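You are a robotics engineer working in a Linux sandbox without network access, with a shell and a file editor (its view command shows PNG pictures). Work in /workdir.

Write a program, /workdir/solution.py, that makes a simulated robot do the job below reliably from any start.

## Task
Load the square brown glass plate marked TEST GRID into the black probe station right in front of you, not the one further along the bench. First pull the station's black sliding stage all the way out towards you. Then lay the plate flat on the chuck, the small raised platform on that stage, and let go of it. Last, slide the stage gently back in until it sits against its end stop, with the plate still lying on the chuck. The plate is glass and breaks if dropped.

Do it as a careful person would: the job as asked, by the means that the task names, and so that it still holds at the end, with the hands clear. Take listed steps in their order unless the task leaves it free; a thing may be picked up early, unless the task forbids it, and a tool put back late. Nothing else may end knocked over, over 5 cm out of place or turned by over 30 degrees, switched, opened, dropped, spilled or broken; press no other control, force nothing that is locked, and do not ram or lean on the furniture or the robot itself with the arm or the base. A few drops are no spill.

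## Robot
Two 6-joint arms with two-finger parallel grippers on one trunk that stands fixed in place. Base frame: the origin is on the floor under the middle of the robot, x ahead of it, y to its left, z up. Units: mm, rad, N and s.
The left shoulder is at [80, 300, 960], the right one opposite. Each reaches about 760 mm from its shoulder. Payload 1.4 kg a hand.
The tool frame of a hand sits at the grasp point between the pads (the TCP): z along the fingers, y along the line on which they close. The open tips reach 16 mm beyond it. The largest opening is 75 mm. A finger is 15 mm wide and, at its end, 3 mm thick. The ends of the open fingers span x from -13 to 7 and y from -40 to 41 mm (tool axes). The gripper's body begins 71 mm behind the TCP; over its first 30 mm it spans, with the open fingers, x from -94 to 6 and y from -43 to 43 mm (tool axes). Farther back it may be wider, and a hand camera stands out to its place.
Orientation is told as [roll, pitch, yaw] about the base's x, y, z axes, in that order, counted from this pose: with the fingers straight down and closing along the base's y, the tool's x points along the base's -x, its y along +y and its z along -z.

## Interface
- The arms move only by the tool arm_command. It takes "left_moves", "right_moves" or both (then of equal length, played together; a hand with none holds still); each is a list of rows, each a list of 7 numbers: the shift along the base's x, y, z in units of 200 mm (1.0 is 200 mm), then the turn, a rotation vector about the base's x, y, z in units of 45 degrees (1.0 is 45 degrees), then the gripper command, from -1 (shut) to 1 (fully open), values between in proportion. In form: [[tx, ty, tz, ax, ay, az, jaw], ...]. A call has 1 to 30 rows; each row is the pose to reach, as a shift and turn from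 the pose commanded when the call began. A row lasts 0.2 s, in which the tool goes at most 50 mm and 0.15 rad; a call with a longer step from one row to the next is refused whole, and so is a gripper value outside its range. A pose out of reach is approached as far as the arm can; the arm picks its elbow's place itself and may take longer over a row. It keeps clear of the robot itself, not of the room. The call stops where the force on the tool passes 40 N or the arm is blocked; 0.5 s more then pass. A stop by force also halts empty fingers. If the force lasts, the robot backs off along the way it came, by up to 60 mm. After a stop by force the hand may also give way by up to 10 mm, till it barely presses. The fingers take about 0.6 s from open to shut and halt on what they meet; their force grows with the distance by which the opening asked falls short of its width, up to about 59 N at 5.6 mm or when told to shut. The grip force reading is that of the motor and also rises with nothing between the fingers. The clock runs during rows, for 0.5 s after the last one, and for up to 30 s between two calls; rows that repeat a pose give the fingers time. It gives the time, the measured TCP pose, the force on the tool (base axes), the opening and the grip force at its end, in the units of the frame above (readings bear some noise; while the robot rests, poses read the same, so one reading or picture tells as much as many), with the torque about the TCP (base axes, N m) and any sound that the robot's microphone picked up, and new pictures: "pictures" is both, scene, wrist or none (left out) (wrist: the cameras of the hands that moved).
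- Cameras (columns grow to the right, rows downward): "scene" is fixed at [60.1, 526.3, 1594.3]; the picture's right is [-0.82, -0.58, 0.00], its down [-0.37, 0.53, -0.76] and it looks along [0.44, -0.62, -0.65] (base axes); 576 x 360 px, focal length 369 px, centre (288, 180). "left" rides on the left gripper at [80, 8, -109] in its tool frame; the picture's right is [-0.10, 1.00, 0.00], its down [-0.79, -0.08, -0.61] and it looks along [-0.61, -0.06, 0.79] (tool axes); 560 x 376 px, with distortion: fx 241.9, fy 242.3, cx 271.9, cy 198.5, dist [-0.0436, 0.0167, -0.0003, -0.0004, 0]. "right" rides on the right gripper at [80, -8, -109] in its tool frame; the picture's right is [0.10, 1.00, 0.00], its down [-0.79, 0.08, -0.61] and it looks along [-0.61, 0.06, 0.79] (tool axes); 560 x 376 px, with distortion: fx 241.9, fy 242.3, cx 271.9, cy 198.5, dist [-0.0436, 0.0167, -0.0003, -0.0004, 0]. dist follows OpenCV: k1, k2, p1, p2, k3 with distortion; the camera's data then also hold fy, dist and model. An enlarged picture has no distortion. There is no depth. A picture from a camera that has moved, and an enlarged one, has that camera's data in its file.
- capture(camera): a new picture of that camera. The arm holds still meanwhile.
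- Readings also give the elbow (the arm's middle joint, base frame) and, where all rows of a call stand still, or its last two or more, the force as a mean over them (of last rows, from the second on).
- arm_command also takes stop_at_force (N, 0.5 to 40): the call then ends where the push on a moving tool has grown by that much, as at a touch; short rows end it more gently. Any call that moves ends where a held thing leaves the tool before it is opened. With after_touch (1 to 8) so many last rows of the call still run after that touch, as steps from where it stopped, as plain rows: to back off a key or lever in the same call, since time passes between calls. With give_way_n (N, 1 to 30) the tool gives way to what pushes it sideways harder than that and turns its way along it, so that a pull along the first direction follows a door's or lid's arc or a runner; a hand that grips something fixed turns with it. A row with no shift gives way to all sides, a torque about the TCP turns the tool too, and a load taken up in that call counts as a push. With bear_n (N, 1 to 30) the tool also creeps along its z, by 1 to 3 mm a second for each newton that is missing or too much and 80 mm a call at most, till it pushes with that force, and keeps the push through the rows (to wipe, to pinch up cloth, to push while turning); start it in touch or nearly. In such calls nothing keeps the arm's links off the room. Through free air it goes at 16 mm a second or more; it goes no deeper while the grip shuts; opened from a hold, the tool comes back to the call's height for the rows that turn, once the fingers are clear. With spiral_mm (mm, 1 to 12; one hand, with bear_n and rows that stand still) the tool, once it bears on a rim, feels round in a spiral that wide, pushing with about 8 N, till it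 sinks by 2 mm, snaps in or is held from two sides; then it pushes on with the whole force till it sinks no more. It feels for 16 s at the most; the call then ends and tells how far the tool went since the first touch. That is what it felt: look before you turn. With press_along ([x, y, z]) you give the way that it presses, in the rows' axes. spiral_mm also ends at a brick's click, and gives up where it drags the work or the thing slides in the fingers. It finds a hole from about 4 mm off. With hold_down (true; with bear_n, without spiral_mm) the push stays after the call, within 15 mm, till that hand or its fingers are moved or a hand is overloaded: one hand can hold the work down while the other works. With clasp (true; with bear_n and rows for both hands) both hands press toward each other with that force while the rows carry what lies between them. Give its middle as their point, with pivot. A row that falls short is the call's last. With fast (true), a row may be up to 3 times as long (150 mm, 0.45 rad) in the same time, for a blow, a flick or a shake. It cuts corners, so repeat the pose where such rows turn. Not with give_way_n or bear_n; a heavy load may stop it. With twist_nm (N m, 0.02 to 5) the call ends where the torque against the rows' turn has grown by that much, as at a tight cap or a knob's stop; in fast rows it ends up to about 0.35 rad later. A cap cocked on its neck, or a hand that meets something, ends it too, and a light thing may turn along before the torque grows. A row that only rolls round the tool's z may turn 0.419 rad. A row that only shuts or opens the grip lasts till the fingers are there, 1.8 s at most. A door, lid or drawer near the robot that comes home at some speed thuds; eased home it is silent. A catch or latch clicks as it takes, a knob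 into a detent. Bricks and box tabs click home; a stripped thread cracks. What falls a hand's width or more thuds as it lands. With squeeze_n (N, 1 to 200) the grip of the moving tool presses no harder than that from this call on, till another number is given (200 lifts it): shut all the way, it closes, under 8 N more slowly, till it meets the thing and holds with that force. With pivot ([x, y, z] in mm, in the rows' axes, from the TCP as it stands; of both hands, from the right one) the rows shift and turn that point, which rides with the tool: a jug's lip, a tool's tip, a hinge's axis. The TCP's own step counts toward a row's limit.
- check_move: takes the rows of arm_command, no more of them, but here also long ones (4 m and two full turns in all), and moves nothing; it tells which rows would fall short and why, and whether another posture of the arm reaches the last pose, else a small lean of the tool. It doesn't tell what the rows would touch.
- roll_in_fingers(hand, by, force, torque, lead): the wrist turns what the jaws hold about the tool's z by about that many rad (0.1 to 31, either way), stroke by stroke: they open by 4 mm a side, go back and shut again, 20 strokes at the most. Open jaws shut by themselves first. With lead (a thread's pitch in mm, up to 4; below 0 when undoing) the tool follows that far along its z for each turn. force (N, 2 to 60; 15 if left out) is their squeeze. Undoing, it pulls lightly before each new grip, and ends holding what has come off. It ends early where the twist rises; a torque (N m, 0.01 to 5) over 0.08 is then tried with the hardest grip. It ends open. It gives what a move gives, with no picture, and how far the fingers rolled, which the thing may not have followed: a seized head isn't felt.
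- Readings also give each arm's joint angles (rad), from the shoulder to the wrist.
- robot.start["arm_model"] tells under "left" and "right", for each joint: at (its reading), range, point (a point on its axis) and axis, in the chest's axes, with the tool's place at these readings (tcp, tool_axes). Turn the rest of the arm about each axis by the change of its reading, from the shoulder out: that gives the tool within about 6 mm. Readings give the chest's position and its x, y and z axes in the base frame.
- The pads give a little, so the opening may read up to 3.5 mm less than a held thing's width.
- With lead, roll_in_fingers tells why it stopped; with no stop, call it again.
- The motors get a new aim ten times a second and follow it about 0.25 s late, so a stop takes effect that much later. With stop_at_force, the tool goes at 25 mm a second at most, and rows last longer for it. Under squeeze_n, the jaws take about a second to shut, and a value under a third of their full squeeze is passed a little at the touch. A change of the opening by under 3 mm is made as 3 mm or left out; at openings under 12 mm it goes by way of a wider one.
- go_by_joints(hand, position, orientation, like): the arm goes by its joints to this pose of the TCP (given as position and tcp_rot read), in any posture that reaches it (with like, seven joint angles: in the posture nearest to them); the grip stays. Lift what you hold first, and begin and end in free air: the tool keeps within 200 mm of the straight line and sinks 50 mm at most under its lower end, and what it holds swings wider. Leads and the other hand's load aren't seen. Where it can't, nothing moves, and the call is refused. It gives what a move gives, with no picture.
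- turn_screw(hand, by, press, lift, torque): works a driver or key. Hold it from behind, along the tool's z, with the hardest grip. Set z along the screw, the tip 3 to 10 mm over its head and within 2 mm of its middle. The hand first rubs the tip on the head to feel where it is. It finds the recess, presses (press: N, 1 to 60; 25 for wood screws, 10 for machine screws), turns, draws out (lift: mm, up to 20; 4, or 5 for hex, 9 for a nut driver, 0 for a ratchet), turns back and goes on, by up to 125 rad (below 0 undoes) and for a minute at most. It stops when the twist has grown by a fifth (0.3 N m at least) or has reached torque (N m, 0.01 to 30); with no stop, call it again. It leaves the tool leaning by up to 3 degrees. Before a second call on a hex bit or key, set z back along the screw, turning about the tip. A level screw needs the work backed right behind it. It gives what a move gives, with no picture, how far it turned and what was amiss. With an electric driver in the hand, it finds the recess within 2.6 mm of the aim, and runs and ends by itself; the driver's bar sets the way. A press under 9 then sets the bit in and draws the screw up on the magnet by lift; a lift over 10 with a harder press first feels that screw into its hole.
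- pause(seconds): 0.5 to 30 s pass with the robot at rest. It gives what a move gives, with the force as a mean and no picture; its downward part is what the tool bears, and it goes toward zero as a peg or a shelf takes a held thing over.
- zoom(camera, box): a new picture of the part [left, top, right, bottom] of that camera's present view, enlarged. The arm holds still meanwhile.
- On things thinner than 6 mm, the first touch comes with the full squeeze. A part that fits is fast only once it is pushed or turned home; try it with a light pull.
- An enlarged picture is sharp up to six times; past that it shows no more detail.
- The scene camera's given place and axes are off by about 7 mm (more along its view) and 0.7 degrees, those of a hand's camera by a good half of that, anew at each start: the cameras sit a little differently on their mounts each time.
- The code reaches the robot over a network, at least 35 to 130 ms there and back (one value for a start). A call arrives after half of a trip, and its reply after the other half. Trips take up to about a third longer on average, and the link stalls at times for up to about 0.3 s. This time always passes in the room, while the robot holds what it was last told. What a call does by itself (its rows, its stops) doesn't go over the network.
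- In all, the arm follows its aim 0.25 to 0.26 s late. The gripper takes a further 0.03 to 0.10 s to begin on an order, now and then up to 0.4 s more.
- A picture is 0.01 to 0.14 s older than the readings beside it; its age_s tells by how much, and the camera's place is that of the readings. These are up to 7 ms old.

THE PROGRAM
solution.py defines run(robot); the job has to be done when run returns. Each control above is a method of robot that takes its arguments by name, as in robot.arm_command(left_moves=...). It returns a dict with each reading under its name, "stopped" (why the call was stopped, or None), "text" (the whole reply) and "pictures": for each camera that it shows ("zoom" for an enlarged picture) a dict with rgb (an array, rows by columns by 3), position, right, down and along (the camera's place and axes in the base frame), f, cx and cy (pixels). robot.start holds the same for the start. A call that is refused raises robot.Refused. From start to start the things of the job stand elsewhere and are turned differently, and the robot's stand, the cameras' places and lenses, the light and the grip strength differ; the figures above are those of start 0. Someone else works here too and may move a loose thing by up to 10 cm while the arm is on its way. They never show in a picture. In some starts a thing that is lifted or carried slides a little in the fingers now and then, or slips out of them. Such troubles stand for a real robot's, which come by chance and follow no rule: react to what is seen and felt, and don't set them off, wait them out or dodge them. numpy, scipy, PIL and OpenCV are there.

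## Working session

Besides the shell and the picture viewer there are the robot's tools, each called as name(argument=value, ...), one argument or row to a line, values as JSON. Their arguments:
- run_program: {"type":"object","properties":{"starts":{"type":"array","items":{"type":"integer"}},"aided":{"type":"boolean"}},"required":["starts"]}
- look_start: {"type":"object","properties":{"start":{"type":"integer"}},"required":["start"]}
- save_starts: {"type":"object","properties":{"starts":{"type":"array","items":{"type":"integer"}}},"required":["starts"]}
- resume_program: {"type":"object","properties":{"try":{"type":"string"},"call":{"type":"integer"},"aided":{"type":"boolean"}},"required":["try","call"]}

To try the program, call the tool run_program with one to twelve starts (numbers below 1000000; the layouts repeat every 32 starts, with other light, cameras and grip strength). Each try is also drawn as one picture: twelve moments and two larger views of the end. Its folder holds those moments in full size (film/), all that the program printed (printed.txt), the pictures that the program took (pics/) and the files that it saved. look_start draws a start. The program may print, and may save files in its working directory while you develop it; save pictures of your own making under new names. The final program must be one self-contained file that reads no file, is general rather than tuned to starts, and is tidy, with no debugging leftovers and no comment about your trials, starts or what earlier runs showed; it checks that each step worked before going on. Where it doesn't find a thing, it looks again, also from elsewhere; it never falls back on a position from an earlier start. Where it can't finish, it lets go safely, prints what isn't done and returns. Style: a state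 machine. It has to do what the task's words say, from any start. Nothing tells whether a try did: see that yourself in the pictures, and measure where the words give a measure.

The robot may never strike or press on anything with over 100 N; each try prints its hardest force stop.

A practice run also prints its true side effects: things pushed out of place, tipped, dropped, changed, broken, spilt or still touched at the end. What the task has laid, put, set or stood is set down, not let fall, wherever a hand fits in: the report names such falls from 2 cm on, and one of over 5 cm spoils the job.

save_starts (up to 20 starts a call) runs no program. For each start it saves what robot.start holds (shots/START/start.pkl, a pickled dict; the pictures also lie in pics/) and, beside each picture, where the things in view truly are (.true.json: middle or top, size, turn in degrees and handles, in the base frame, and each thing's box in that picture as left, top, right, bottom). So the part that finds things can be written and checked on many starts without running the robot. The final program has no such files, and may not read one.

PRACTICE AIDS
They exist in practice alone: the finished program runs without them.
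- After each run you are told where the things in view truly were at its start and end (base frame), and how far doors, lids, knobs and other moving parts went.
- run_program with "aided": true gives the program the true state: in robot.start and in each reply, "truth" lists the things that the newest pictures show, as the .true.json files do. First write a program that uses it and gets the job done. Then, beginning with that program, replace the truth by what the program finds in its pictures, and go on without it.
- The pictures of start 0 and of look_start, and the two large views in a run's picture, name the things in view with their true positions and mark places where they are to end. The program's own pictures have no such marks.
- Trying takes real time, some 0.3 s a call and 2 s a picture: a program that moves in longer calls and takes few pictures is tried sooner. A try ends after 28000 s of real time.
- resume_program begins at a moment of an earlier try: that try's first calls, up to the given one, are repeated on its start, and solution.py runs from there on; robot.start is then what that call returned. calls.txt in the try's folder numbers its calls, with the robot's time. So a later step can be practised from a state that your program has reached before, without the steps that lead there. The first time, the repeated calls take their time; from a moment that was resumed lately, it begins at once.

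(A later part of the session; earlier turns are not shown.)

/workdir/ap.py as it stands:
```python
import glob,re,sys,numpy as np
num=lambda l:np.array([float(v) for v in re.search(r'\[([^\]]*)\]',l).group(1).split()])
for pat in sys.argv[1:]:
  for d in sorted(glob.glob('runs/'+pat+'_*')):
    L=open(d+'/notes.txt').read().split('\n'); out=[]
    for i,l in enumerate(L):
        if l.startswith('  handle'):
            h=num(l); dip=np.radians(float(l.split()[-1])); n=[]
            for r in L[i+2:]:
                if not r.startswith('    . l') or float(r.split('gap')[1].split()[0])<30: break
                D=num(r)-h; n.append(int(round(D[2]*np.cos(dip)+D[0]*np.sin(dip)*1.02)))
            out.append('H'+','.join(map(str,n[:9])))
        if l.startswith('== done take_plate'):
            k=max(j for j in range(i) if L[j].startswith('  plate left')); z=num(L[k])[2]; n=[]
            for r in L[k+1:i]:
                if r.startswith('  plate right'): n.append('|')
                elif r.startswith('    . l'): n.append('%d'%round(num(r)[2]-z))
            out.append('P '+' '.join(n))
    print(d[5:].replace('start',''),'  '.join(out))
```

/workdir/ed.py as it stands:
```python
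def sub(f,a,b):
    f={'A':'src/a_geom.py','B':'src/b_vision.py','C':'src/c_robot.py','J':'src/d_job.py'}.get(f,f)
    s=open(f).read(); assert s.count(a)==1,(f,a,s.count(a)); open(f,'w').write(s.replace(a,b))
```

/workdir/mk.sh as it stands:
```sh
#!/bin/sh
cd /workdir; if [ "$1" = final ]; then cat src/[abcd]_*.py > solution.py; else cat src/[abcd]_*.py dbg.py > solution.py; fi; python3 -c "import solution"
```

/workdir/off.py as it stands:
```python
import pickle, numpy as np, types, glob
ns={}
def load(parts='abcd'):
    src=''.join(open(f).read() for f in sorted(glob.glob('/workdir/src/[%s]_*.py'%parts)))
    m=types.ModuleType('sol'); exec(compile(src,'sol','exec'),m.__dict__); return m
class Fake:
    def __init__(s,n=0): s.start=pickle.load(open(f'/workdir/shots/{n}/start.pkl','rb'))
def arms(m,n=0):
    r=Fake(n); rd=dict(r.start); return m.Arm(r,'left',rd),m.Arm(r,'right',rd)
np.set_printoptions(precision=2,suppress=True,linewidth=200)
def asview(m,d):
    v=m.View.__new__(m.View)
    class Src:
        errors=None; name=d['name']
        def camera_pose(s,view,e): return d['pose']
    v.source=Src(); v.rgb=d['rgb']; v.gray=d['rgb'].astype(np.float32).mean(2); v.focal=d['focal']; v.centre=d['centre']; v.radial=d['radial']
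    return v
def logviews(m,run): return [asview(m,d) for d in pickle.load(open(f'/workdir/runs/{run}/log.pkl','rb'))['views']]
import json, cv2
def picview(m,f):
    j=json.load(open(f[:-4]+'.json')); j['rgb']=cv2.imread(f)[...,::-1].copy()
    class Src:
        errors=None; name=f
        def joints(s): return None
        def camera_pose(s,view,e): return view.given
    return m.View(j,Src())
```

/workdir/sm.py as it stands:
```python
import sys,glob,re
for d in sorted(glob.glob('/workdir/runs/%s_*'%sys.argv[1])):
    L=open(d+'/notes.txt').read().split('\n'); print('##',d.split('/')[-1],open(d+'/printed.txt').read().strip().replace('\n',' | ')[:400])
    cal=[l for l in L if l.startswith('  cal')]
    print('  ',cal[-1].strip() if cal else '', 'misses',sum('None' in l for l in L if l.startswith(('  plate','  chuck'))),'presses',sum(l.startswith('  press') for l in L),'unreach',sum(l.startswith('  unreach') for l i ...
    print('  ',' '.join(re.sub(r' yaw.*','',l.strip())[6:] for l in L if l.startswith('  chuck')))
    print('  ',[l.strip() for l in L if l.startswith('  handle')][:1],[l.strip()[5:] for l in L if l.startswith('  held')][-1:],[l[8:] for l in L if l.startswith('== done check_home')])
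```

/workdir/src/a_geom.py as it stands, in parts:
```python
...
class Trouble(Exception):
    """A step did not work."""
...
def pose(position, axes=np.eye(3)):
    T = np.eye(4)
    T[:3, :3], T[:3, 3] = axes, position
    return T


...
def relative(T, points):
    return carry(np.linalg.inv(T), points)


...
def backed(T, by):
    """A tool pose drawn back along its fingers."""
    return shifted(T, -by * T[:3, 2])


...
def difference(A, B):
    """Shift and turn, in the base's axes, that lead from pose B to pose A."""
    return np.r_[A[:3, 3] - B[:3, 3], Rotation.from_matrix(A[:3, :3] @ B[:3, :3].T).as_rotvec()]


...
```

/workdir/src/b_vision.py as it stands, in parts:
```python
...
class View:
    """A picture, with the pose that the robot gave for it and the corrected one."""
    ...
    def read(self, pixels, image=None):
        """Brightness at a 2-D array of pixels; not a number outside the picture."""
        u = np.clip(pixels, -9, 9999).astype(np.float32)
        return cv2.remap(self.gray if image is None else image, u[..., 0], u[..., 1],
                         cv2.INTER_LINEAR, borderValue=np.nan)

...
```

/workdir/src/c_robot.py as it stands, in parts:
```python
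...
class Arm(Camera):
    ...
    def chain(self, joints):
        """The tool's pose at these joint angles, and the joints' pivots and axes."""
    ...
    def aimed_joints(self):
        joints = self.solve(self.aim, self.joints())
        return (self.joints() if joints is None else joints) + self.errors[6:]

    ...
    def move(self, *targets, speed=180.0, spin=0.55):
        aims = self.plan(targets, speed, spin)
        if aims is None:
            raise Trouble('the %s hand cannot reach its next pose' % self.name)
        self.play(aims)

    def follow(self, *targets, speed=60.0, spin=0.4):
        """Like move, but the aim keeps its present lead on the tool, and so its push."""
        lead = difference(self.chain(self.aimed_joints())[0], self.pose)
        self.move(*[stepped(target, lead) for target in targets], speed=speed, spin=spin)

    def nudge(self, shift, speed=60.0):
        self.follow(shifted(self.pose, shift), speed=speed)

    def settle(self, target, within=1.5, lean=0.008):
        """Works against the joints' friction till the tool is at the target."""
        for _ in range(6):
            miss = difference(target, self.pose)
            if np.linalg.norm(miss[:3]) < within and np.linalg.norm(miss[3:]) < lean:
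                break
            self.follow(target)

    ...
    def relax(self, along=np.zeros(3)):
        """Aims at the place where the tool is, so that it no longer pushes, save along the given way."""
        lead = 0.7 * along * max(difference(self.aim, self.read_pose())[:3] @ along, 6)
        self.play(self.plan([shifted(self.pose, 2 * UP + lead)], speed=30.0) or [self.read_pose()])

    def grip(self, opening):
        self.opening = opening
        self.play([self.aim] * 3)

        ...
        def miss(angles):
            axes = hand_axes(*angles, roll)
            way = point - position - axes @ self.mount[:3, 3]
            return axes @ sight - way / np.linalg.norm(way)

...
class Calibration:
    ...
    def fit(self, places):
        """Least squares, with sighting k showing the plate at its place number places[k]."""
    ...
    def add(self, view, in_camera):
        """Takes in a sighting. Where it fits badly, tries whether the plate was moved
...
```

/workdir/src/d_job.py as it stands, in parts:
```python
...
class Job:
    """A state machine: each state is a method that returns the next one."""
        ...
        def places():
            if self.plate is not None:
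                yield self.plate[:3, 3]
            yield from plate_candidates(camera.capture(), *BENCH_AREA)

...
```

```bash
cd /workdir && python3 - <<'E'
from ed import sub
sub('J','''        left.settle(backed(grip, 45), within=2.5, lean=0.015)
        for gap, step in ((20, 25), (0, 20)):
            left.nudge(step * grip[:3, 2])
            left.settle(backed(grip, gap), within=2.2, lean=0.015)
        left.grip(0.0)
''','''        left.close_in(grip, gaps=(33, 22, 11, 0))
        left.grip(0.0)
''')
sub('C','''        lead = difference(self.chain(self.aimed_joints())[0], self.pose)
        self.move(''','''        lead = difference(self.chain(self.aimed_joints())[0], self.pose)
        if np.linalg.norm(lead[:3]) > MOST_LEAD:
            self.relax()
            raise Trouble('the %s hand is held up by something' % self.name)
        self.move(''')
sub('C','''    def creep(self,''','''    def close_in(self, target, gaps):
        """Goes in along the fingers in steps that each make up for the last one's miss.
        The joints never turn back on the way, so their friction stays as it is."""
        for gap in gaps:
            self.follow(backed(target, gap))
            if np.linalg.norm(relative(target, self.pose[:3, 3])[:2]) > 12:
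                raise Trouble('the %s hand has strayed from its way in' % self.name)

    def creep(self,''')
sub('A','''REVERSING_SAG = 8.0     # how far the joints' friction lets a stretched arm sink as it turns back
''','''MOST_LEAD = 48.0        # how far the aim may lie beyond the tool
REVERSING_SAG = 8.0     # how far the joints' friction lets a stretched arm sink as it turns back
''')
sub('C','''        best, count, new = self.fit(places), len(places), max(places) + 1
        if best['cost'] > 10 * count:
''','''        fits, count, new = [self.fit(places)], len(places), max(places) + 1
        if fits[0]['cost'] > 10 * count:
''')
sub('C','''            other = min(map(self.fit, moved + odd), key=lambda fit: fit['cost'], default=best)
            best = other if other['cost'] < best['cost'] - 45 else best
''','''            as_before = [places[:-1] + [p] for p in set(places) - {places[-1]}]
            fits += map(self.fit, moved + odd + as_before)
        best = min(fits, key=lambda fit: fit['cost'] + 45 * len(set(fit['places'])))
''')
E
./mk.sh && cat > offcal.py <<'E'
from off import *
import sys,re
from multiprocessing import Pool
m=load()
def one(d):
    g=pickle.load(open(d+'/log.pkl','rb'))
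    R=type('R',(),dict(start=g['start'],Refused=Exception)); J=m.Job(R); cams=dict(left=J.left,right=J.right,scene=J.scene)
    for name,j,given,seen in g['sightings']:
        v=m.View.__new__(m.View); v.source,v.joints,v.given=cams[name],j,given; J.calibration.add(v,seen)
    old=[l for l in open(d+'/notes.txt') if l.startswith('  cal')][-1].strip()
    return d,J.calibration.places,round(J.calibration.fit(J.calibration.places)['cost']),old,(v.pose@seen)[:3,3]
if __name__=='__main__':
    with Pool() as p:
        R=p.map(one,sorted(glob.glob('runs/02[567]_*')+glob.glob('runs/03*')))
    print(len(R))
    for r in R:
        if any(r[1]) or str(r[1]) not in r[3]: print(*r)
E
python3 offcal.py; python3 - <<'E'
import glob,re,numpy as np
mx=[]
for f in glob.glob('/workdir/runs/03*/notes.txt')+glob.glob('/workdir/runs/02[67]*/notes.txt'):
    if 'start101' in f: continue
    mx.append(max(np.linalg.norm([float(v) for v in m.split()]) for m in re.findall(r'lag \[([^\]]*)\]',open(f).read())))
print(np.sort(mx).round()[-10:])
E
```

```text
44
runs/025_start40 [0, 0, 0, 0, 1, 0, 0, 0, 0, 0] 55 cal 51 [0, 0, 0, 0, 2, 1, 1, 1, 1, 1] [ 552.59 -325.01  900.25]
runs/033_start101 [0, 0, 0, 0, 1, 0, 0, 0, 0, 0] 40 cal 34 [0, 0, 0, 0, 1, 3, 3, 3, 3, 3] [ 546.47 -220.44  906.5 ]
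[31. 32. 32. 32. 32. 33. 33. 33. 34. 36.]
```

run_program(
  starts=[101,133,99,85,86],
)

```text
start 101: the program ran to its end; ended at 214 s after 164 calls; force stops 0; side effects: none; picture: runs/034_start101/film.png
truly, at the start (base frame, mm): probe station 2 stage middle [809.0, -10.0, 1009.0], slid to 0.0 (shut 0.0, open 190.0); photomask middle [558.0, -222.0, 901.0], turned 173.0 degrees; probe station 2 chuck top [810.0, -10.0, 1105.0], turned -90.0 degrees; breakdown tester lead middle [561.0, 167.0, 918.0]; breakdown tester range knob middle [613.0, 300.0, 947.0], turned to 0.0 degrees (shut 0.0, open 180.0); ohmmeter lead middle [578.0, 198.0, 981.0]; breakdown tester run button middle [620.0, 348.0, 952.0], slid to -0.0 (shut 0.0, open 4.0); ohmmeter range knob middle [618.0, 300.0, 1047.0], turned to 0.0 degrees (shut 0.0, open 180.0); ohmmeter run button middle [625.0, 348.0, 1052.0], slid to -0.0 (shut 0.0, open 4.0); probe station 2 vacuum switch middle [607.0, 115.0, 977.0], turned to -0.0 degrees (shut 0.0, open 50.0); ohmmeter power switch middle [617.0, 492.0, 1044.0], turned to -0.0 degrees (shut 0.0, open 50.0); breakdown tester middle [760.0, 360.0, 950.0], turned -90.0 degrees; ohmmeter middle [765.0, 360.0, 1050.0], turned -90.0 degrees; lab stool middle [620.0, -180.0, 333.0], turned -110.0 degrees
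truly, at the end (base frame, mm): probe station 2 stage middle [809.0, -10.0, 1009.0], slid to 0.0 (shut 0.0, open 190.0); photomask middle [809.0, -9.0, 1106.0], turned 179.0 degrees; probe station 2 chuck top [810.0, -10.0, 1105.0], turned -90.0 degrees; ohmmeter lead middle [578.0, 198.0, 981.0]; ohmmeter range knob middle [618.0, 300.0, 1047.0], turned to 0.0 degrees (shut 0.0, open 180.0); breakdown tester lead middle [561.0, 167.0, 918.0]; probe station 2 vacuum switch middle [607.0, 115.0, 977.0], turned to -0.0 degrees (shut 0.0, open 50.0); ohmmeter run button middle [625.0, 348.0, 1052.0], slid to -0.0 (shut 0.0, open 4.0); breakdown tester range knob middle [613.0, 300.0, 947.0], turned to 0.0 degrees (shut 0.0, open 180.0); breakdown tester run button middle [620.0, 348.0, 952.0], slid to -0.0 (shut 0.0, open 4.0); ohmmeter power switch middle [617.0, 492.0, 1044.0], turned to -0.0 degrees (shut 0.0, open 50.0); computer mouse middle [620.0, -790.0, 919.0], turned -10.0 degrees; probe station 2 ring light switch middle [607.0, -137.0, 977.0], turned to -0.0 degrees (shut 0.0, open 50.0); ohmmeter middle [765.0, 360.0, 1050.0], turned -90.0 degrees; computer monitor middle [820.0, -515.0, 1133.0], turned -90.0 degrees
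truly, parts that move: probe station 2 stage slides from 0 (shut) to 190 (open) mm: 0 at the start, 0 to 190 on the way, 0 at the end; breakdown tester range knob turns from 0 (shut) to 180 (open) degrees: 0 at the start, 0 to 0 on the way, 0 at the end; breakdown tester run button slides from 0 (shut) to 4 (open) mm: -0 at the start, -0 to -0 on the way, -0 at the end; ohmmeter range knob turns from 0 (shut) to 180 (open) degrees: 0 at the start, 0 to 0 on the way, 0 at the end; ohmmeter run button slides from 0 (shut) to 4 (open) mm: -0 at the start, -0 to -0 on the way, -0 at the end; probe station 2 vacuum switch turns from 0 (shut) to 50 (open) degrees: -0 at the start, -0 to -0 on the way, -0 at the end; ohmmeter power switch turns from 0 (shut) to 50 (open) degrees: -0 at the start, -0 to -0 on the way, -0 at the end; probe station 2 ring light switch turns from 0 (shut) to 50 (open) degrees: -0 at the start, -0 to -0 on the way, -0 at the end
Done.

start 133: the program ran to its end; ended at 201 s after 156 calls; force stops 0; side effects: none; picture: runs/034_start133/film.png
truly, at the start (base frame, mm): probe station 2 stage middle [809.0, -10.0, 1009.0], slid to 0.0 (shut 0.0, open 190.0); photomask middle [558.0, -222.0, 901.0], turned 173.0 degrees; probe station 2 chuck top [810.0, -10.0, 1105.0], turned -90.0 degrees; breakdown tester lead middle [561.0, 167.0, 918.0]; breakdown tester range knob middle [613.0, 300.0, 947.0], turned to 0.0 degrees (shut 0.0, open 180.0); ohmmeter lead middle [578.0, 198.0, 981.0]; breakdown tester run button middle [620.0, 348.0, 952.0], slid to -0.0 (shut 0.0, open 4.0); ohmmeter range knob middle [618.0, 300.0, 1047.0], turned to 0.0 degrees (shut 0.0, open 180.0); probe station 2 ring light switch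 middle [607.0, -137.0, 977.0], turned to -0.0 degrees (shut 0.0, open 50.0); ohmmeter run button middle [625.0, 348.0, 1052.0], slid to -0.0 (shut 0.0, open 4.0); probe station 2 vacuum switch middle [607.0, 115.0, 977.0], turned to -0.0 degrees (shut 0.0, open 50.0); breakdown tester power switch middle [612.0, 492.0, 944.0], turned to -0.0 degrees (shut 0.0, open 50.0); ohmmeter power switch middle [617.0, 492.0, 1044.0], turned to -0.0 degrees (shut 0.0, open 50.0); breakdown tester middle [760.0, 360.0, 950.0], turned -90.0 degrees; ohmmeter middle [765.0, 360.0, 1050.0], turned -90.0 degrees; lab stool middle [620.0, -180.0, 333.0], turned -110.0 degrees
truly, at the end (base frame, mm): probe station 2 stage middle [809.0, -10.0, 1009.0], slid to -0.0 (shut 0.0, open 190.0); photomask middle [809.0, -10.0, 1106.0], turned -177.0 degrees; probe station 2 chuck top [810.0, -10.0, 1105.0], turned -90.0 degrees; ohmmeter lead middle [578.0, 198.0, 981.0]; ohmmeter range knob middle [618.0, 300.0, 1047.0], turned to 0.0 degrees (shut 0.0, open 180.0); breakdown tester lead middle [561.0, 167.0, 918.0]; probe station 2 vacuum switch middle [607.0, 115.0, 977.0], turned to -0.0 degrees (shut 0.0, open 50.0); ohmmeter run button middle [625.0, 348.0, 1052.0], slid to -0.0 (shut 0.0, open 4.0); breakdown tester range knob middle [613.0, 300.0, 947.0], turned to 0.0 degrees (shut 0.0, open 180.0); breakdown tester run button middle [620.0, 348.0, 952.0], slid to -0.0 (shut 0.0, open 4.0); ohmmeter power switch middle [617.0, 492.0, 1044.0], turned to -0.0 degrees (shut 0.0, open 50.0); computer mouse middle [620.0, -790.0, 919.0], turned -10.0 degrees; breakdown tester power switch middle [612.0, 492.0, 944.0], turned to -0.0 degrees (shut 0.0, open 50.0); probe station 2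 ring light switch middle [607.0, -137.0, 977.0], turned to -0.0 degrees (shut 0.0, open 50.0); ohmmeter middle [765.0, 360.0, 1050.0], turned -90.0 degrees
truly, parts that move: probe station 2 stage slides from 0 (shut) to 190 (open) mm: 0 at the start, 0 to 190 on the way, -0 at the end; breakdown tester range knob turns from 0 (shut) to 180 (open) degrees: 0 at the start, 0 to 0 on the way, 0 at the end; breakdown tester run button slides from 0 (shut) to 4 (open) mm: -0 at the start, -0 to -0 on the way, -0 at the end; ohmmeter range knob turns from 0 (shut) to 180 (open) degrees: 0 at the start, 0 to 0 on the way, 0 at the end; probe station 2 ring light switch turns from 0 (shut) to 50 (open) degrees: -0 at the start, -0 to -0 on the way, -0 at the end; ohmmeter run button slides from 0 (shut) to 4 (open) mm: -0 at the start, -0 to -0 on the way, -0 at the end; probe station 2 vacuum switch turns from 0 (shut) to 50 (open) degrees: -0 at the start, -0 to -0 on the way, -0 at the end; breakdown tester power switch turns from 0 (shut) to 50 (open) degrees: -0 at the start, -0 to -0 on the way, -0 at the end
Done.

start 99: the program ran to its end; ended at 217 s after 164 calls; force stops 0; side effects: none; picture: runs/034_start99/film.png
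truly, at the start (base frame, mm): probe station 2 stage middle [759.0, 40.0, 1009.0], slid to 0.0 (shut 0.0, open 190.0); photomask middle [553.0, -347.0, 901.0], turned -76.0 degrees; probe station 2 chuck top [760.0, 40.0, 1105.0], turned -90.0 degrees; breakdown tester lead middle [511.0, 217.0, 918.0]; ohmmeter lead middle [528.0, 248.0, 981.0]; breakdown tester range knob middle [563.0, 350.0, 947.0], turned to 0.0 degrees (shut 0.0, open 180.0); breakdown tester run button middle [570.0, 398.0, 952.0], slid to -0.0 (shut 0.0, open 4.0); probe station 2 vacuum switch middle [557.0, 165.0, 977.0], turned to -0.0 degrees (shut 0.0, open 50.0); ohmmeter range knob middle [568.0, 350.0, 1047.0], turned to 0.0 degrees (shut 0.0, open 180.0); probe station 2 ring light switch middle [557.0, -87.0, 977.0], turned to -0.0 degrees (shut 0.0, open 50.0); breakdown tester power switch middle [562.0, 542.0, 944.0], turned to -0.0 degrees (shut 0.0, open 50.0); breakdown tester middle [710.0, 410.0, 950.0], turned -90.0 degrees; ohmmeter middle [715.0, 410.0, 1050.0], turned -90.0 degrees; lab stool middle [570.0, -130.0, 333.0], turned -110.0 degrees
truly, at the end (base frame, mm): probe station 2 stage middle [759.0, 40.0, 1009.0], slid to -0.0 (shut 0.0, open 190.0); photomask middle [758.0, 38.0, 1106.0], turned -88.0 degrees; probe station 2 chuck top [760.0, 40.0, 1105.0], turned -90.0 degrees; ohmmeter lead middle [528.0, 248.0, 981.0]; probe station 2 vacuum switch middle [557.0, 165.0, 977.0], turned to -0.0 degrees (shut 0.0, open 50.0); breakdown tester lead middle [511.0, 217.0, 918.0]; ohmmeter range knob middle [568.0, 350.0, 1047.0], turned to 0.0 degrees (shut 0.0, open 180.0); breakdown tester range knob middle [563.0, 350.0, 947.0], turned to 0.0 degrees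 (shut 0.0, open 180.0); computer mouse middle [570.0, -740.0, 919.0], turned -10.0 degrees; probe station 2 ring light switch middle [557.0, -87.0, 977.0], turned to -0.0 degrees (shut 0.0, open 50.0); computer monitor middle [770.0, -465.0, 1133.0], turned -90.0 degrees; capacitance meter power switch middle [562.0, -833.0, 944.0], turned to -0.0 degrees (shut 0.0, open 50.0); ohmmeter middle [715.0, 410.0, 1050.0], turned -90.0 degrees
truly, parts that move: probe station 2 stage slides from 0 (shut) to 190 (open) mm: 0 at the start, 0 to 190 on the way, -0 at the end; breakdown tester range knob turns from 0 (shut) to 180 (open) degrees: 0 at the start, 0 to 0 on the way, 0 at the end; breakdown tester run button slides from 0 (shut) to 4 (open) mm: -0 at the start, -0 to -0 on the way, -0 at the end; probe station 2 vacuum switch turns from 0 (shut) to 50 (open) degrees: -0 at the start, -0 to -0 on the way, -0 at the end; ohmmeter range knob turns from 0 (shut) to 180 (open) degrees: 0 at the start, 0 to 0 on the way, 0 at the end; probe station 2 ring light switch turns from 0 (shut) to 50 (open) degrees: -0 at the start, -0 to -0 on the way, -0 at the end; breakdown tester power switch turns from 0 (shut) to 50 (open) degrees: -0 at the start, -0 to -0 on the way, -0 at the end; probe station 2 probe lift lever turns from 0 (shut) to 36 (open) degrees: 36 at the start, 36 to 36 on the way, 36 at the end
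slide_plate: the plate is no longer where it was
Done.

start 85: the program ran to its end; ended at 210 s after 161 calls; force stops 0; side effects: none; picture: runs/034_start85/film.png
truly, at the start (base frame, mm): probe station 2 stage middle [759.0, 90.0, 1009.0], slid to 0.0 (shut 0.0, open 190.0); photomask middle [524.0, -294.0, 901.0], turned -35.0 degrees; probe station 2 chuck top [760.0, 90.0, 1105.0], turned -90.0 degrees; breakdown tester lead middle [511.0, 267.0, 918.0]; ohmmeter lead middle [528.0, 298.0, 981.0]; probe station 2 vacuum switch middle [557.0, 215.0, 977.0], turned to -0.0 degrees (shut 0.0, open 50.0); breakdown tester range knob middle [563.0, 400.0, 947.0], turned to 0.0 degrees (shut 0.0, open 180.0); breakdown tester run button middle [570.0, 448.0, 952.0], slid to -0.0 (shut 0.0, open 4.0); ohmmeter range knob middle [568.0, 400.0, 1047.0], turned to 0.0 degrees (shut 0.0, open 180.0); probe station 2 ring light switch middle [557.0, -37.0, 977.0], turned to -0.0 degrees (shut 0.0, open 50.0); breakdown tester middle [710.0, 460.0, 950.0], turned -90.0 degrees; ohmmeter middle [715.0, 460.0, 1050.0], turned -90.0 degrees; computer mouse middle [570.0, -690.0, 919.0], turned -10.0 degrees
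truly, at the end (base frame, mm): probe station 2 stage middle [759.0, 90.0, 1009.0], slid to -0.0 (shut 0.0, open 190.0); photomask middle [758.0, 88.0, 1106.0], turned -82.0 degrees; probe station 2 chuck top [760.0, 90.0, 1105.0], turned -90.0 degrees; ohmmeter lead middle [528.0, 298.0, 981.0]; probe station 2 vacuum switch middle [557.0, 215.0, 977.0], turned to -0.0 degrees (shut 0.0, open 50.0); breakdown tester lead middle [511.0, 267.0, 918.0]; ohmmeter range knob middle [568.0, 400.0, 1047.0], turned to 0.0 degrees (shut 0.0, open 180.0); computer mouse middle [570.0, -690.0, 919.0], turned -10.0 degrees; capacitance meter power switch middle [562.0, -783.0, 944.0], turned to -0.0 degrees (shut 0.0, open 50.0); probe station 2 ring light switch middle [557.0, -37.0, 977.0], turned to -0.0 degrees (shut 0.0, open 50.0); computer monitor middle [770.0, -415.0, 1133.0], turned -90.0 degrees
truly, parts that move: probe station 2 stage slides from 0 (shut) to 190 (open) mm: 0 at the start, 0 to 190 on the way, -0 at the end; probe station 2 vacuum switch turns from 0 (shut) to 50 (open) degrees: -0 at the start, -0 to -0 on the way, -0 at the end; breakdown tester range knob turns from 0 (shut) to 180 (open) degrees: 0 at the start, 0 to 0 on the way, 0 at the end; breakdown tester run button slides from 0 (shut) to 4 (open) mm: -0 at the start, -0 to -0 on the way, -0 at the end; ohmmeter range knob turns from 0 (shut) to 180 (open) degrees: 0 at the start, 0 to 0 on the way, 0 at the end; probe station 2 ring light switch turns from 0 (shut) to 50 (open) degrees: -0 at the start, -0 to -0 on the way, -0 at the end; probe station 2 probe lift lever turns from 0 (shut) to 36 (open) degrees: 36 at the start, 36 to 36 on the way, 36 at the end; source meter power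 switch turns from 0 (shut) to 50 (open) degrees: 50 at the start, 50 to 50 on the way, 50 at the end
slide_plate: the plate is no longer where it was
Done.

start 86: the program ran to its end; ended at 192 s after 152 calls; force stops 0; side effects: none; picture: runs/034_start86/film.png
truly, at the start (base frame, mm): probe station 2 stage middle [759.0, 90.0, 1009.0], slid to 0.0 (shut 0.0, open 190.0); photomask middle [579.0, -275.0, 901.0], turned -78.0 degrees; probe station 2 chuck top [760.0, 90.0, 1105.0], turned -90.0 degrees; breakdown tester lead middle [511.0, 267.0, 918.0]; ohmmeter lead middle [532.0, 299.0, 974.0]; breakdown tester range knob middle [563.0, 400.0, 947.0], turned to 0.0 degrees (shut 0.0, open 180.0); breakdown tester run button middle [570.0, 448.0, 952.0], slid to -0.0 (shut 0.0, open 4.0); ohmmeter range knob middle [568.0, 400.0, 1047.0], turned to 0.0 degrees (shut 0.0, open 180.0); ohmmeter run button middle [575.0, 448.0, 1052.0], slid to -0.0 (shut 0.0, open 4.0); probe station 2 ring light switch middle [557.0, -37.0, 977.0], turned to -0.0 degrees (shut 0.0, open 50.0); breakdown tester middle [710.0, 460.0, 950.0], turned -90.0 degrees; ohmmeter middle [715.0, 460.0, 1050.0], turned -90.0 degrees; computer mouse middle [570.0, -690.0, 919.0], turned -10.0 degrees; computer monitor middle [770.0, -415.0, 1133.0], turned -90.0 degrees
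truly, at the end (base frame, mm): probe station 2 stage middle [759.0, 90.0, 1009.0], slid to -0.0 (shut 0.0, open 190.0); photomask middle [759.0, 89.0, 1106.0], turned -84.0 degrees; probe station 2 chuck top [760.0, 90.0, 1105.0], turned -90.0 degrees; ohmmeter lead middle [528.0, 298.0, 980.0]; probe station 2 vacuum switch middle [557.0, 215.0, 977.0], turned to -0.0 degrees (shut 0.0, open 50.0); breakdown tester lead middle [511.0, 267.0, 918.0]; ohmmeter range knob middle [568.0, 400.0, 1047.0], turned to 0.0 degrees (shut 0.0, open 180.0); probe station 2 ring light switch middle [557.0, -37.0, 977.0], turned to -0.0 degrees (shut 0.0, open 50.0); computer mouse middle [570.0, -690.0, 919.0], turned -10.0 degrees; ohmmeter run button middle [575.0, 448.0, 1052.0], slid to -0.0 (shut 0.0, open 4.0); breakdown tester range knob middle [563.0, 400.0, 947.0], turned to 0.0 degrees (shut 0.0, open 180.0); breakdown tester run button middle [570.0, 448.0, 952.0], slid to -0.0 (shut 0.0, open 4.0); capacitance meter power switch middle [562.0, -783.0, 944.0], turned to -0.0 degrees (shut 0.0, open 50.0); computer monitor middle [770.0, -415.0, 1133.0], turned -90.0 degrees
truly, parts that move: probe station 2 stage slides from 0 (shut) to 190 (open) mm: 0 at the start, 0 to 190 on the way, -0 at the end; breakdown tester range knob turns from 0 (shut) to 180 (open) degrees: 0 at the start, 0 to 0 on the way, 0 at the end; breakdown tester run button slides from 0 (shut) to 4 (open) mm: -0 at the start, -0 to -0 on the way, -0 at the end; ohmmeter range knob turns from 0 (shut) to 180 (open) degrees: 0 at the start, 0 to 0 on the way, 0 at the end; ohmmeter run button slides from 0 (shut) to 4 (open) mm: -0 at the start, -0 to -0 on the way, -0 at the end; probe station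 2 ring light switch turns from 0 (shut) to 50 (open) degrees: -0 at the start, -0 to -0 on the way, -0 at the end; probe station 2 probe lift lever turns from 0 (shut) to 36 (open) degrees: 36 at the start, 36 to 36 on the way, 36 at the end; probe station 2 vacuum switch turns from 0 (shut) to 50 (open) degrees: -0 at the start, -0 to -0 on the way, -0 at the end
Done.
```

```bash
cd /workdir && python3 ap.py 034; python3 sm.py 034 | grep -v "^   left"| cut -c1-170
```

```text
034_101 H7,-1,-1,1,-1  P 0 2 3 2 | 2 1 -1 |  H2,-2,-1,5,-2
034_133 H6,-1,2,-1,0  P 1 1 | 4 2 0 |  H0,1,-2,0,-1
034_85 H-5,5,-1,5,-4  P 2 1 0 -1 -1 -1 0 | 2 1 0 |  H-5,0,1,1,-2
034_86 H-1,0,2,0,1  P 4 1 0 -1 -1 -1 -1 | 4 -3 3 4 -1 -1 -1 3 |  H-2,-1,-1,-1,1
034_99 H-2,3,-2,4,0  P 3 0 0 0 0 -1 -1 | 0 -2 0 -2 -4 -3 1 2 |  H-2,-1,3,-2,-1
## 034_start101 Done.
   cal 38 [0, 0, 0, 0, 1, 0, 0, 0, 0, 0] misses 1 presses 2 unreach 0
   ['handle [ 691.3   13.  1001.6] dip 24'] ['[-6.5  3.  81.9] normal [0.1 0.4]'] ['check_home t214 out -3.3 [0.5 1.5 1.6]']
## 034_start133 Done.
   cal 27 [0, 0, 0, 0, 0, 0, 0, 0, 0, 0] misses 0 presses 2 unreach 0
   ['handle [ 694.6   12.5 1000. ] dip 23'] ['[-0.6  2.8 81.5] normal [0.2 0.4]'] ['check_home t201 out -2.6 [ 0.  -0.5  1.2]']
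## 034_start85 slide_plate: the plate is no longer where it was | Done.
   cal 87 [0, 0, 0, 0, 0, 0, 0, 0, 0, 0] misses 2 presses 2 unreach 0
   ['handle [668.7  94.7 996.9] dip 30'] ['[ 7.9 11.  77.1] normal [-0.2  1.2]'] ['check_home t210 out -0.7 [ 0.7 -2.4  2.1]']
## 034_start86 Done.
   cal 68 [0, 0, 0, 0, 0, 0, 0, 0, 0, 0] misses 0 presses 1 unreach 0
   ['handle [ 661.9  121.3 1001.2] dip 30'] ['[ 4.   2.7 89.7] normal [ 0.4 -0.2]'] ['check_home t192 out -1.1 [ 0.9 -0.7  1.1]']
## 034_start99 slide_plate: the plate is no longer where it was | Done.
   cal 40 [0, 0, 0, 0, 0, 0, 0, 0, 0, 0] misses 1 presses 2 unreach 0
   ['handle [662.7  46.8 997.7] dip 30'] ['[ 4.4  3.2 72.9] normal [-0.2  0.3]'] ['check_home t217 out -1.0 [ 0.6 -1.9  2. ]']
```

```bash
cd /workdir && cat mk.sh && ./mk.sh final && wc -l solution.py && sed -n 1,420p solution.py
```

```text
#!/bin/sh
cd /workdir; if [ "$1" = final ]; then cat src/[abcd]_*.py > solution.py; else cat src/[abcd]_*.py dbg.py > solution.py; fi; python3 -c "import solution"
1283 solution.py
"""Load the TEST GRID plate into the probe station.

The grid printed on the plate serves as a target that shows how far each arm's
readings are off. With that known, the left hand pulls the stage out, the right
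hand slides a corner of the plate over the bench's edge, and the left hand takes
the plate by that corner, lays it on the chuck and eases the stage home.

Units are mm, rad and N, except where degrees are named.
"""
from collections import Counter
from itertools import product

import cv2
import numpy as np
from scipy.optimize import least_squares, minimize
from scipy.spatial import cKDTree
from scipy.spatial.transform import Rotation
from scipy.special import erf

STEPS = ('pull the stage out', 'lay the plate on the chuck', 'slide the stage home')
MOST_VISITS = 14
MOST_FAILURES = 4

UP = np.array([0.0, 0.0, 1.0])

# The plate. Its frame lies in the middle of the top face, the text towards -y.
PLATE_SIDE = 127.0
PLATE_THICK = 2.0
PLATE_REACH = PLATE_SIDE / np.sqrt(2)
GRID_PITCH = 9.2
GRID_SHIFT = np.array([0.0, 3.5])
GRID_CELLS = {(i, j) for i in range(10) for j in range(10) if np.hypot(i - 4.5, j - 4.5) < 5}

# The station. Its frame lies in the middle of the chuck's top with the stage
# home, x pointing into the station.
CHUCK_RADIUS = 52.0
CHUCK_RINGS = (12.5, 27.0, 41.5)
CHUCK_HEIGHT = 205.0
STAGE_TRAVEL = 190.0
HANDLE = np.array([-99.0, 12.0, -103.0])
STATION_BASE = ([-190, -185, -210], [250, 185, -155])
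STATION_PARTS = (STATION_BASE,
                 ([-190, -155, -160], [250, 150, -95]),     # switch boxes
                 ([-226, -137, -145], [-190, 137, -110]),   # switch levers
                 ([-195, -190, -95], [250, 190, 100]),      # posts, platen and lift lever
                 ([-300, -85, -150], [-100, 75, 0]))        # the stage, pulled out

# The robot.
FULL_OPENING = 75.0
TIP_LENGTH = 16.0
FINGERTIP = np.array([7.0, 0.0, TIP_LENGTH])
MOUNTING_PLATE = ([-160, -400, 0], [160, 400, 860])
WRIST_CLEARANCE = 56.0
MOST_LEAD = 48.0        # how far the aim may lie beyond the tool
REVERSING_SAG = 8.0     # how far the joints' friction lets a stretched arm sink as it turns back
ROW_TIME = 0.2
ROW_UNITS = np.array([200.0] * 3 + [np.pi / 4] * 3)

# Likely errors: a camera's shift and turn, then for an arm the offsets of its joints.
SCENE_SPREAD = [6.0] * 3 + [0.008] * 3
ARM_SPREAD = [4.0] * 3 + [0.006] * 3 + [0.012] * 3 + [0.04, 0.04, 0.06]
SIGHTING_NOISE = np.array([1.5] * 3 + [0.003] * 3)

# Where to search: middle and half widths.
BENCH_AREA = (np.array([600.0, -280.0, 902.0]), (190, 290))
STATION_AREA = (np.array([785.0, 40.0]), (150, 200))

# The room is free before this x. Parked hands: the TCP's place and the hand's angles.
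FREE_BEFORE = 440.0
PARKED = dict(left=([340, 200, 1130], (-10, 25, 90)), right=([330, -520, 1080], (-20, 55, 0)))

# Viewpoints in front of the bench: the TCP's place, the hand's roll in degrees,
# and how far above the thing to aim.
RIGHT_ON_BENCH = (([400, -300, 1090], 0, 0), ([400, -330, 1070], 70, 0), ([400, -400, 1040], 20, 0),
                  ([370, -280, 1010], -20, 0), ([400, -200, 1040], -70, 0))
LEFT_ON_BENCH = (([380, -30, 1080], -45, 0), ([370, -60, 1070], 10, 0), ([400, -40, 1040], 80, 0),
                 ([330, -130, 1020], 90, 0))
RIGHT_ON_GRIP = (([370, -340, 1040], 135, 0), ([360, -380, 1020], 90, 0), ([360, -380, 1020], 0, 0))
LEFT_ON_CHUCK = (([420, 120, 1330], 90, 180), ([410, 100, 1240], 90, 100), ([430, 30, 1270], 90, 160))
RIGHT_ON_CHUCK = (([400, -50, 1330], -90, 180), ([430, -100, 1330], -90, 180), ([380, -100, 1330], 90, 120))

# How the handle is taken: heading, slope and roll in degrees, from the grip that
# best clears the switch boxes to the one that reaches farthest.
HANDLE_GRIPS = ((-12, 31, 90), (-12, 28, 90), (-12, 25, 92), (-15, 24, 95), (-18, 22, 98), (-20, 19, 100))
SPARE_REACH = 24.0

# How the plate is offered at the bench's edge and taken.
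OFFER_DEPTH = 28.0
OFFER_SPAN = (-250.0, -215.0)
OFFER_HEADING = np.radians(-22)
GRIP_DEPTH = 29.0
PRESS_DEPTH = 20.0
PRESS_STYLES = ((72.0, (57, 52), 0), (0.0, (57, 52), 0), (0.0, (36,), 90))     # opening, dips, roll
STROKE_POSES = 9
SLIDE_PER_TURN = 220.0
TURN_LEEWAY = np.radians(7)

# How the plate is carried and laid down.
LANE = 115.0
HOVER = 65.0
CARRYING_HEADING = np.radians(-40)
RELEASE_OPENING = 38.0


class Trouble(Exception):
    """A step did not work."""


# ---------------------------------------------------------------- geometry

def pose(position, axes=np.eye(3)):
    T = np.eye(4)
    T[:3, :3], T[:3, 3] = axes, position
    return T


def carry(T, points):
    return np.asarray(points, float) @ T[:3, :3].T + T[:3, 3]


def relative(T, points):
    return carry(np.linalg.inv(T), points)


def turn(vector):
    return cv2.Rodrigues(np.asarray(vector, float))[0]


def level_pose(position, yaw):
    return pose(position, turn(UP * yaw))


def levelled(T):
    return level_pose(T[:3, 3], yaw_of(T[:3, 0]))


def yaw_of(vector):
    return np.arctan2(vector[1], vector[0])


def tilt_of(T):
    return np.arccos(min(T[2, 2], 1.0))


def heading(yaw):
    return np.array([np.cos(yaw), np.sin(yaw), 0.0])


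def flat(xy):
    return np.concatenate([xy, np.zeros_like(xy[..., :1])], -1)


def circle(middle, radius):
    return middle + [radius * heading(k * np.pi / 4) for k in range(8)]


def wrap(angle, period=2 * np.pi):
    return (angle + period / 2) % period - period / 2


def shifted(T, by):
    return pose(T[:3, 3] + by, T[:3, :3])


def backed(T, by):
    """A tool pose drawn back along its fingers."""
    return shifted(T, -by * T[:3, 2])


def raised(T, by):
    """A tool pose lifted, and drawn back a little to spare the arm's reach."""
    return shifted(T, by * (UP - 0.3 * heading(yaw_of(T[:3, 2]))))


def dipped(T, by):
    """A tool pose with the fingers pointing lower by this angle."""
    return pose(T[:3, 3], turn(by * heading(yaw_of(T[:3, 2]) + np.pi / 2)) @ T[:3, :3])


def difference(A, B):
    """Shift and turn, in the base's axes, that lead from pose B to pose A."""
    return np.r_[A[:3, 3] - B[:3, 3], Rotation.from_matrix(A[:3, :3] @ B[:3, :3].T).as_rotvec()]


def apart(A, B):
    return np.linalg.norm(A[:2, 3] - B[:2, 3])


def stepped(T, step):
    return pose(T[:3, 3] + step[:3], turn(step[3:]) @ T[:3, :3])


def hand_axes(yaw, dip, roll):
    """Tool axes from degrees: the fingers' heading, their dip below level, and a
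    roll that is 0 with the camera underneath and 90 with the camera on the left."""
    lean = Rotation.from_euler('ZYX', [yaw, dip, roll], degrees=True).as_matrix()
    return lean @ np.array([[0.0, 0, 1], [0, 1, 0], [-1, 0, 0]])


def hand_outline(opening):
    """Points along the edges of the fingers, the gripper's body and the camera, in the tool's frame."""
    points = []
    for side, (tip_x, root_x) in product((-1, 1), ((7, 6), (-13, -80))):
        root = [root_x, side * (opening / 2 + 25), -60]
        points += [np.linspace([tip_x, side * (opening / 2 + 3), TIP_LENGTH], root, 8),
                   np.linspace([root_x, side * 45, -71], [root_x * 1.2, side * 45, -101], 3)]
    camera = list(product((60, 100), (-30, 20), (-100, -135)))
    return np.vstack(points + [camera])


def clearance(points, boxes):
    return min(np.linalg.norm(np.clip(points, low, high) - points, axis=1).min() for low, high in boxes)


def plate_outline(plate):
    corners = circle(np.zeros(3), PLATE_REACH)[1::2]
    return carry(plate, np.linspace(corners, np.roll(corners, 1, axis=0), 8).reshape(-1, 3))


def same_edge(A, B):
    offset = np.linalg.inv(A) @ B
    return abs(offset[0, 3]) < 12 and abs(yaw_of(offset[:3, 0])) < 0.06


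def diagonal_near(plate, yaw):
    """The heading of the plate's diagonal that lies nearest to this one."""
    return yaw + wrap(yaw_of(plate[:3, 0]) + np.pi / 4 - yaw, np.pi / 2)


def lies_on_chuck(plate, chuck):
    offset = relative(chuck, plate[:3, 3])
    return np.linalg.norm(offset[:2]) < CHUCK_RADIUS / 2 and abs(offset[2]) < 12 and tilt_of(plate) < 0.04


# ------------------------------------------------------------------ vision

class View:
    """A picture, with the pose that the robot gave for it and the corrected one."""

    def __init__(self, picture, source):
        self.source = source
        self.joints = source.joints()
        u, _, vt = np.linalg.svd(np.array([picture[k] for k in ('right', 'down', 'along')], float).T)
        self.given = pose(picture['position'], u @ vt)
        self.rgb = np.asarray(picture['rgb'])
        self.gray = self.rgb.astype(np.float32).mean(2)
        self.focal = np.array([picture['f'], picture.get('fy', picture['f'])])
        self.centre = np.array([picture['cx'], picture['cy']]) - 0.5
        self.radial = np.array(picture['dist'][:2]) if 'dist' in picture else np.zeros(2)

    @property
    def pose(self):
        return self.source.camera_pose(self, self.source.errors)

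    def stretch(self, x):
        r2 = np.minimum((x * x).sum(-1, keepdims=True), 4)
        return 1 + self.radial[0] * r2 + self.radial[1] * r2 * r2

    def pixels(self, in_camera):
        x = in_camera[..., :2] / np.maximum(in_camera[..., 2:], 1e-3)
        return x * self.stretch(x) * self.focal + self.centre

    def slopes(self, pixels):
        bent = x = (pixels - self.centre) / self.focal
        for _ in range(8):
            x = bent / self.stretch(x)
        return x

    def project(self, points):
        return self.pixels(relative(self.pose, points))

    def read(self, pixels, image=None):
        """Brightness at a 2-D array of pixels; not a number outside the picture."""
        u = np.clip(pixels, -9, 9999).astype(np.float32)
        return cv2.remap(self.gray if image is None else image, u[..., 0], u[..., 1],
                         cv2.INTER_LINEAR, borderValue=np.nan)

    def sample(self, points, blur=0.0):
        image = cv2.GaussianBlur(self.gray, (0, 0), blur) if blur else None
        return self.read(self.project(points), image)


def level_grid(centre, half, step):
    x, y = np.meshgrid(*(centre[k] + np.arange(-half[k], half[k], step) for k in (0, 1)))
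    return np.dstack([x, y, np.full_like(x, centre[2])])


def best_peaks(score, apart, count):
    score, found = score.copy(), []
    for _ in range(count):
        row, col = np.unravel_index(np.argmax(score), score.shape)
        found.append((row, col, score[row, col]))
        score[max(row - apart, 0):row + apart + 1, max(col - apart, 0):col + apart + 1] = -np.inf
    return found


def plate_candidates(view, centre, half):
    """Places on the bench that look like a brown square with a lighter disc in it.
    Several sizes are tried, since a camera that is off misjudges the distance."""
    step, reach = 4.0, 28
    grid = level_grid(centre, np.add(half, reach * step), step)
    red, _, blue = np.moveaxis(cv2.GaussianBlur(view.rgb.astype(np.float32), (0, 0), 1.0), 2, 0)
    layers = [view.sample(grid, blur=1.0), view.read(view.project(grid), (red - blue) / (red + blue + 30))]
    if not np.isfinite(layers[0]).any():
        return []
    gray, warmth = [np.where(np.isfinite(layer), layer, np.nanmedian(layer)) for layer in layers]
    warmth = np.minimum(warmth, np.median(warmth) + 0.2)
    offsets = flat(np.dstack(np.meshgrid(*[np.arange(-reach, reach + 1) * step] * 2)))
    score = -1.0
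    for size, yaw in product((0.7, 0.84, 1.0, 1.2), np.radians(np.arange(0, 90, 15))):
        square = abs(offsets @ turn(UP * yaw)).max(2) < size * PLATE_SIDE / 2
        radius = np.linalg.norm(offsets, axis=2) / size
        brown, near = square & (radius > 5 * GRID_PITCH), np.float32(radius < PLATE_REACH + 4)
        matches = [cv2.matchTemplate(np.float32(image), np.float32(model), cv2.TM_CCOEFF_NORMED, mask=near)
                   for image, model in ((gray, 1 - 0.45 * square - 0.35 * brown), (warmth, brown + 0.3 * square))]
        score = np.maximum(score, np.nan_to_num(matches, posinf=0, neginf=0).clip(-1, 1).min(0))
    return [grid[row + reach, col + reach] for row, col, value in best_peaks(score, 15, 3) if value > 0.3]


def cell_holes(top, step):
    """Dark spots with a bright ring round them, in a view from above."""
    known = np.isfinite(top)
    image = cv2.GaussianBlur(np.where(known, top, 0).astype(np.float32), (0, 0), 0.45 / step)
    ring = np.inf
    for angle in np.arange(20) * np.pi / 10:
        move = np.c_[np.eye(2), heading(angle)[:2] * 2.8 / step]
        ring = np.minimum(ring, cv2.warpAffine(image, move, image.shape[::-1]))
    score = (ring - image) / (ring + 15) * known
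    near = cv2.getStructuringElement(cv2.MORPH_ELLIPSE, (int(12.5 / step) | 1,) * 2)
    peak = (score == cv2.dilate(score, near)) & (score > 0.06)
    return np.argwhere(peak)[np.argsort(-score[peak])[:400], ::-1].astype(float)


def grow_lattice(points, tree, seed, pitch):
    """The points that form a square lattice with the seed: {(i, j): index}."""
    distance, index = tree.query(points[seed], 5)
    arms = points[index[1:]] - points[seed]
    area = arms[0, 0] * arms[:, 1] - arms[0, 1] * arms[:, 0]
    found = {}
    if not 0.6 * pitch < distance[1] < 1.4 * pitch or area.max() < 0.5 * pitch ** 2:
        return found
    warp = np.vstack([np.c_[arms[0], arms[np.argmax(area / distance[1:] ** 2)], points[seed]], UP])
    for reach in (1, 2, 3, 5, 7, 9):
        cells = np.mgrid[-reach:reach + 1, -reach:reach + 1].reshape(2, -1).T.astype(float)
        miss, index = tree.query(cv2.perspectiveTransform(cells[None], warp)[0])
        cells, index = cells[miss < 0.2 * pitch], index[miss < 0.2 * pitch]
        if len(cells) < 6:
            break
        found = dict(zip(map(tuple, cells.astype(int)), index))
        if reach < 3:
            warp[:2] = np.linalg.lstsq(np.c_[cells, np.ones(len(cells))], points[index], rcond=None)[0].T
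        else:
            warp = cv2.findHomography(cells, points[index])[0]
            if warp is None:
                break
    return found


def find_grid(points, pitch):
    """Pairs the points with cells of the printed grid: (places on the grid, indices) or None."""
    if len(points) < 30:
        return None
    tree = cKDTree(points)
    crowded = np.argsort([-len(n) for n in tree.query_ball_point(points, 2.6 * pitch)])
    lattice = max((grow_lattice(points, tree, seed, pitch) for seed in crowded[:40:3]), key=len)
    votes = sorted((sum((i - a, j - b) in GRID_CELLS for i, j in lattice), a, b)
                   for a in range(-9, 1) for b in range(-9, 1))
    count, a, b = votes[-1]
    if count < 30 or count - votes[-2][0] < 2:
        return None
    inside = [(i, j) for i, j in lattice if (i - a, j - b) in GRID_CELLS]
    return (np.array(inside) - [a + 4.5, b + 4.5]) * GRID_PITCH, [lattice[cell] for cell in inside]


def sharpen_cells(view, grid_pose, cells):
    """Pixels of the cells' middles, and how well each one looks like a cell."""
    patch = np.mgrid[-4.5:4.6:0.5, -4.5:4.6:0.5].reshape(2, -1).T

    def square(shift, half):
        return np.prod(erf(patch - shift + half) - erf(patch - shift - half), axis=1) / 4

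    def cell(shift):
        return square(shift, 3.5) - square(shift, 1.6)

    basis = np.column_stack([cell(0)] + [(cell(d) - cell(-d)) / 0.1 for d in 0.05 * np.eye(2)]
                            + [np.ones(len(patch))])
    for _ in range(3):
        seen = np.nan_to_num(view.read(view.pixels(carry(grid_pose, flat(cells[:, None] + patch)))))
        parts = seen @ np.linalg.pinv(basis).T
        cells = cells + np.clip(parts[:, 1:3] / np.maximum(parts[:, :1], 3), -1, 1)
    likeness = parts[:, 0] * basis[:, 0].std() / np.maximum(seen.std(1), 1e-3)
    return view.pixels(carry(grid_pose, flat(cells))), likeness


def fit_grid_pose(view, cells, pixels, start):
    def misfit(step):
        return (view.pixels(carry(stepped(start, step), flat(cells))) - pixels).ravel()

    fit = least_squares(misfit, np.zeros(6), loss='soft_l1', f_scale=0.3, x_scale=[1] * 3 + [0.01] * 3)
    return stepped(start, fit.x), np.median(abs(fit.fun))


def plate_in_camera(view, near, yaw=None):
    """Pose of the plate in the camera's frame, or None. The grid gives it up to a quarter
    turn; the rest is settled by the yaw, where that is roughly known, or else by the text."""
    step, eye = 0.4, view.pose[:3, 3]
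    for farther in (1.0, 1.22, 0.82, 1.5):
        grid = level_grid(eye + (near - eye) * farther, (130, 130), step)
        holes = cell_holes(view.sample(grid), step)
        match = find_grid(holes, GRID_PITCH / step)
        if match is not None:
            break
    else:
        return None
    cols, rows = holes[match[1]].astype(int).T
    pixels = view.project(grid[rows, cols])
    _, spin, shift = cv2.solvePnP(flat(match[0]), view.slopes(pixels), np.eye(3), None,
                                  flags=cv2.SOLVEPNP_IPPE)
    if not np.isfinite([spin, shift]).all():
        return None
```

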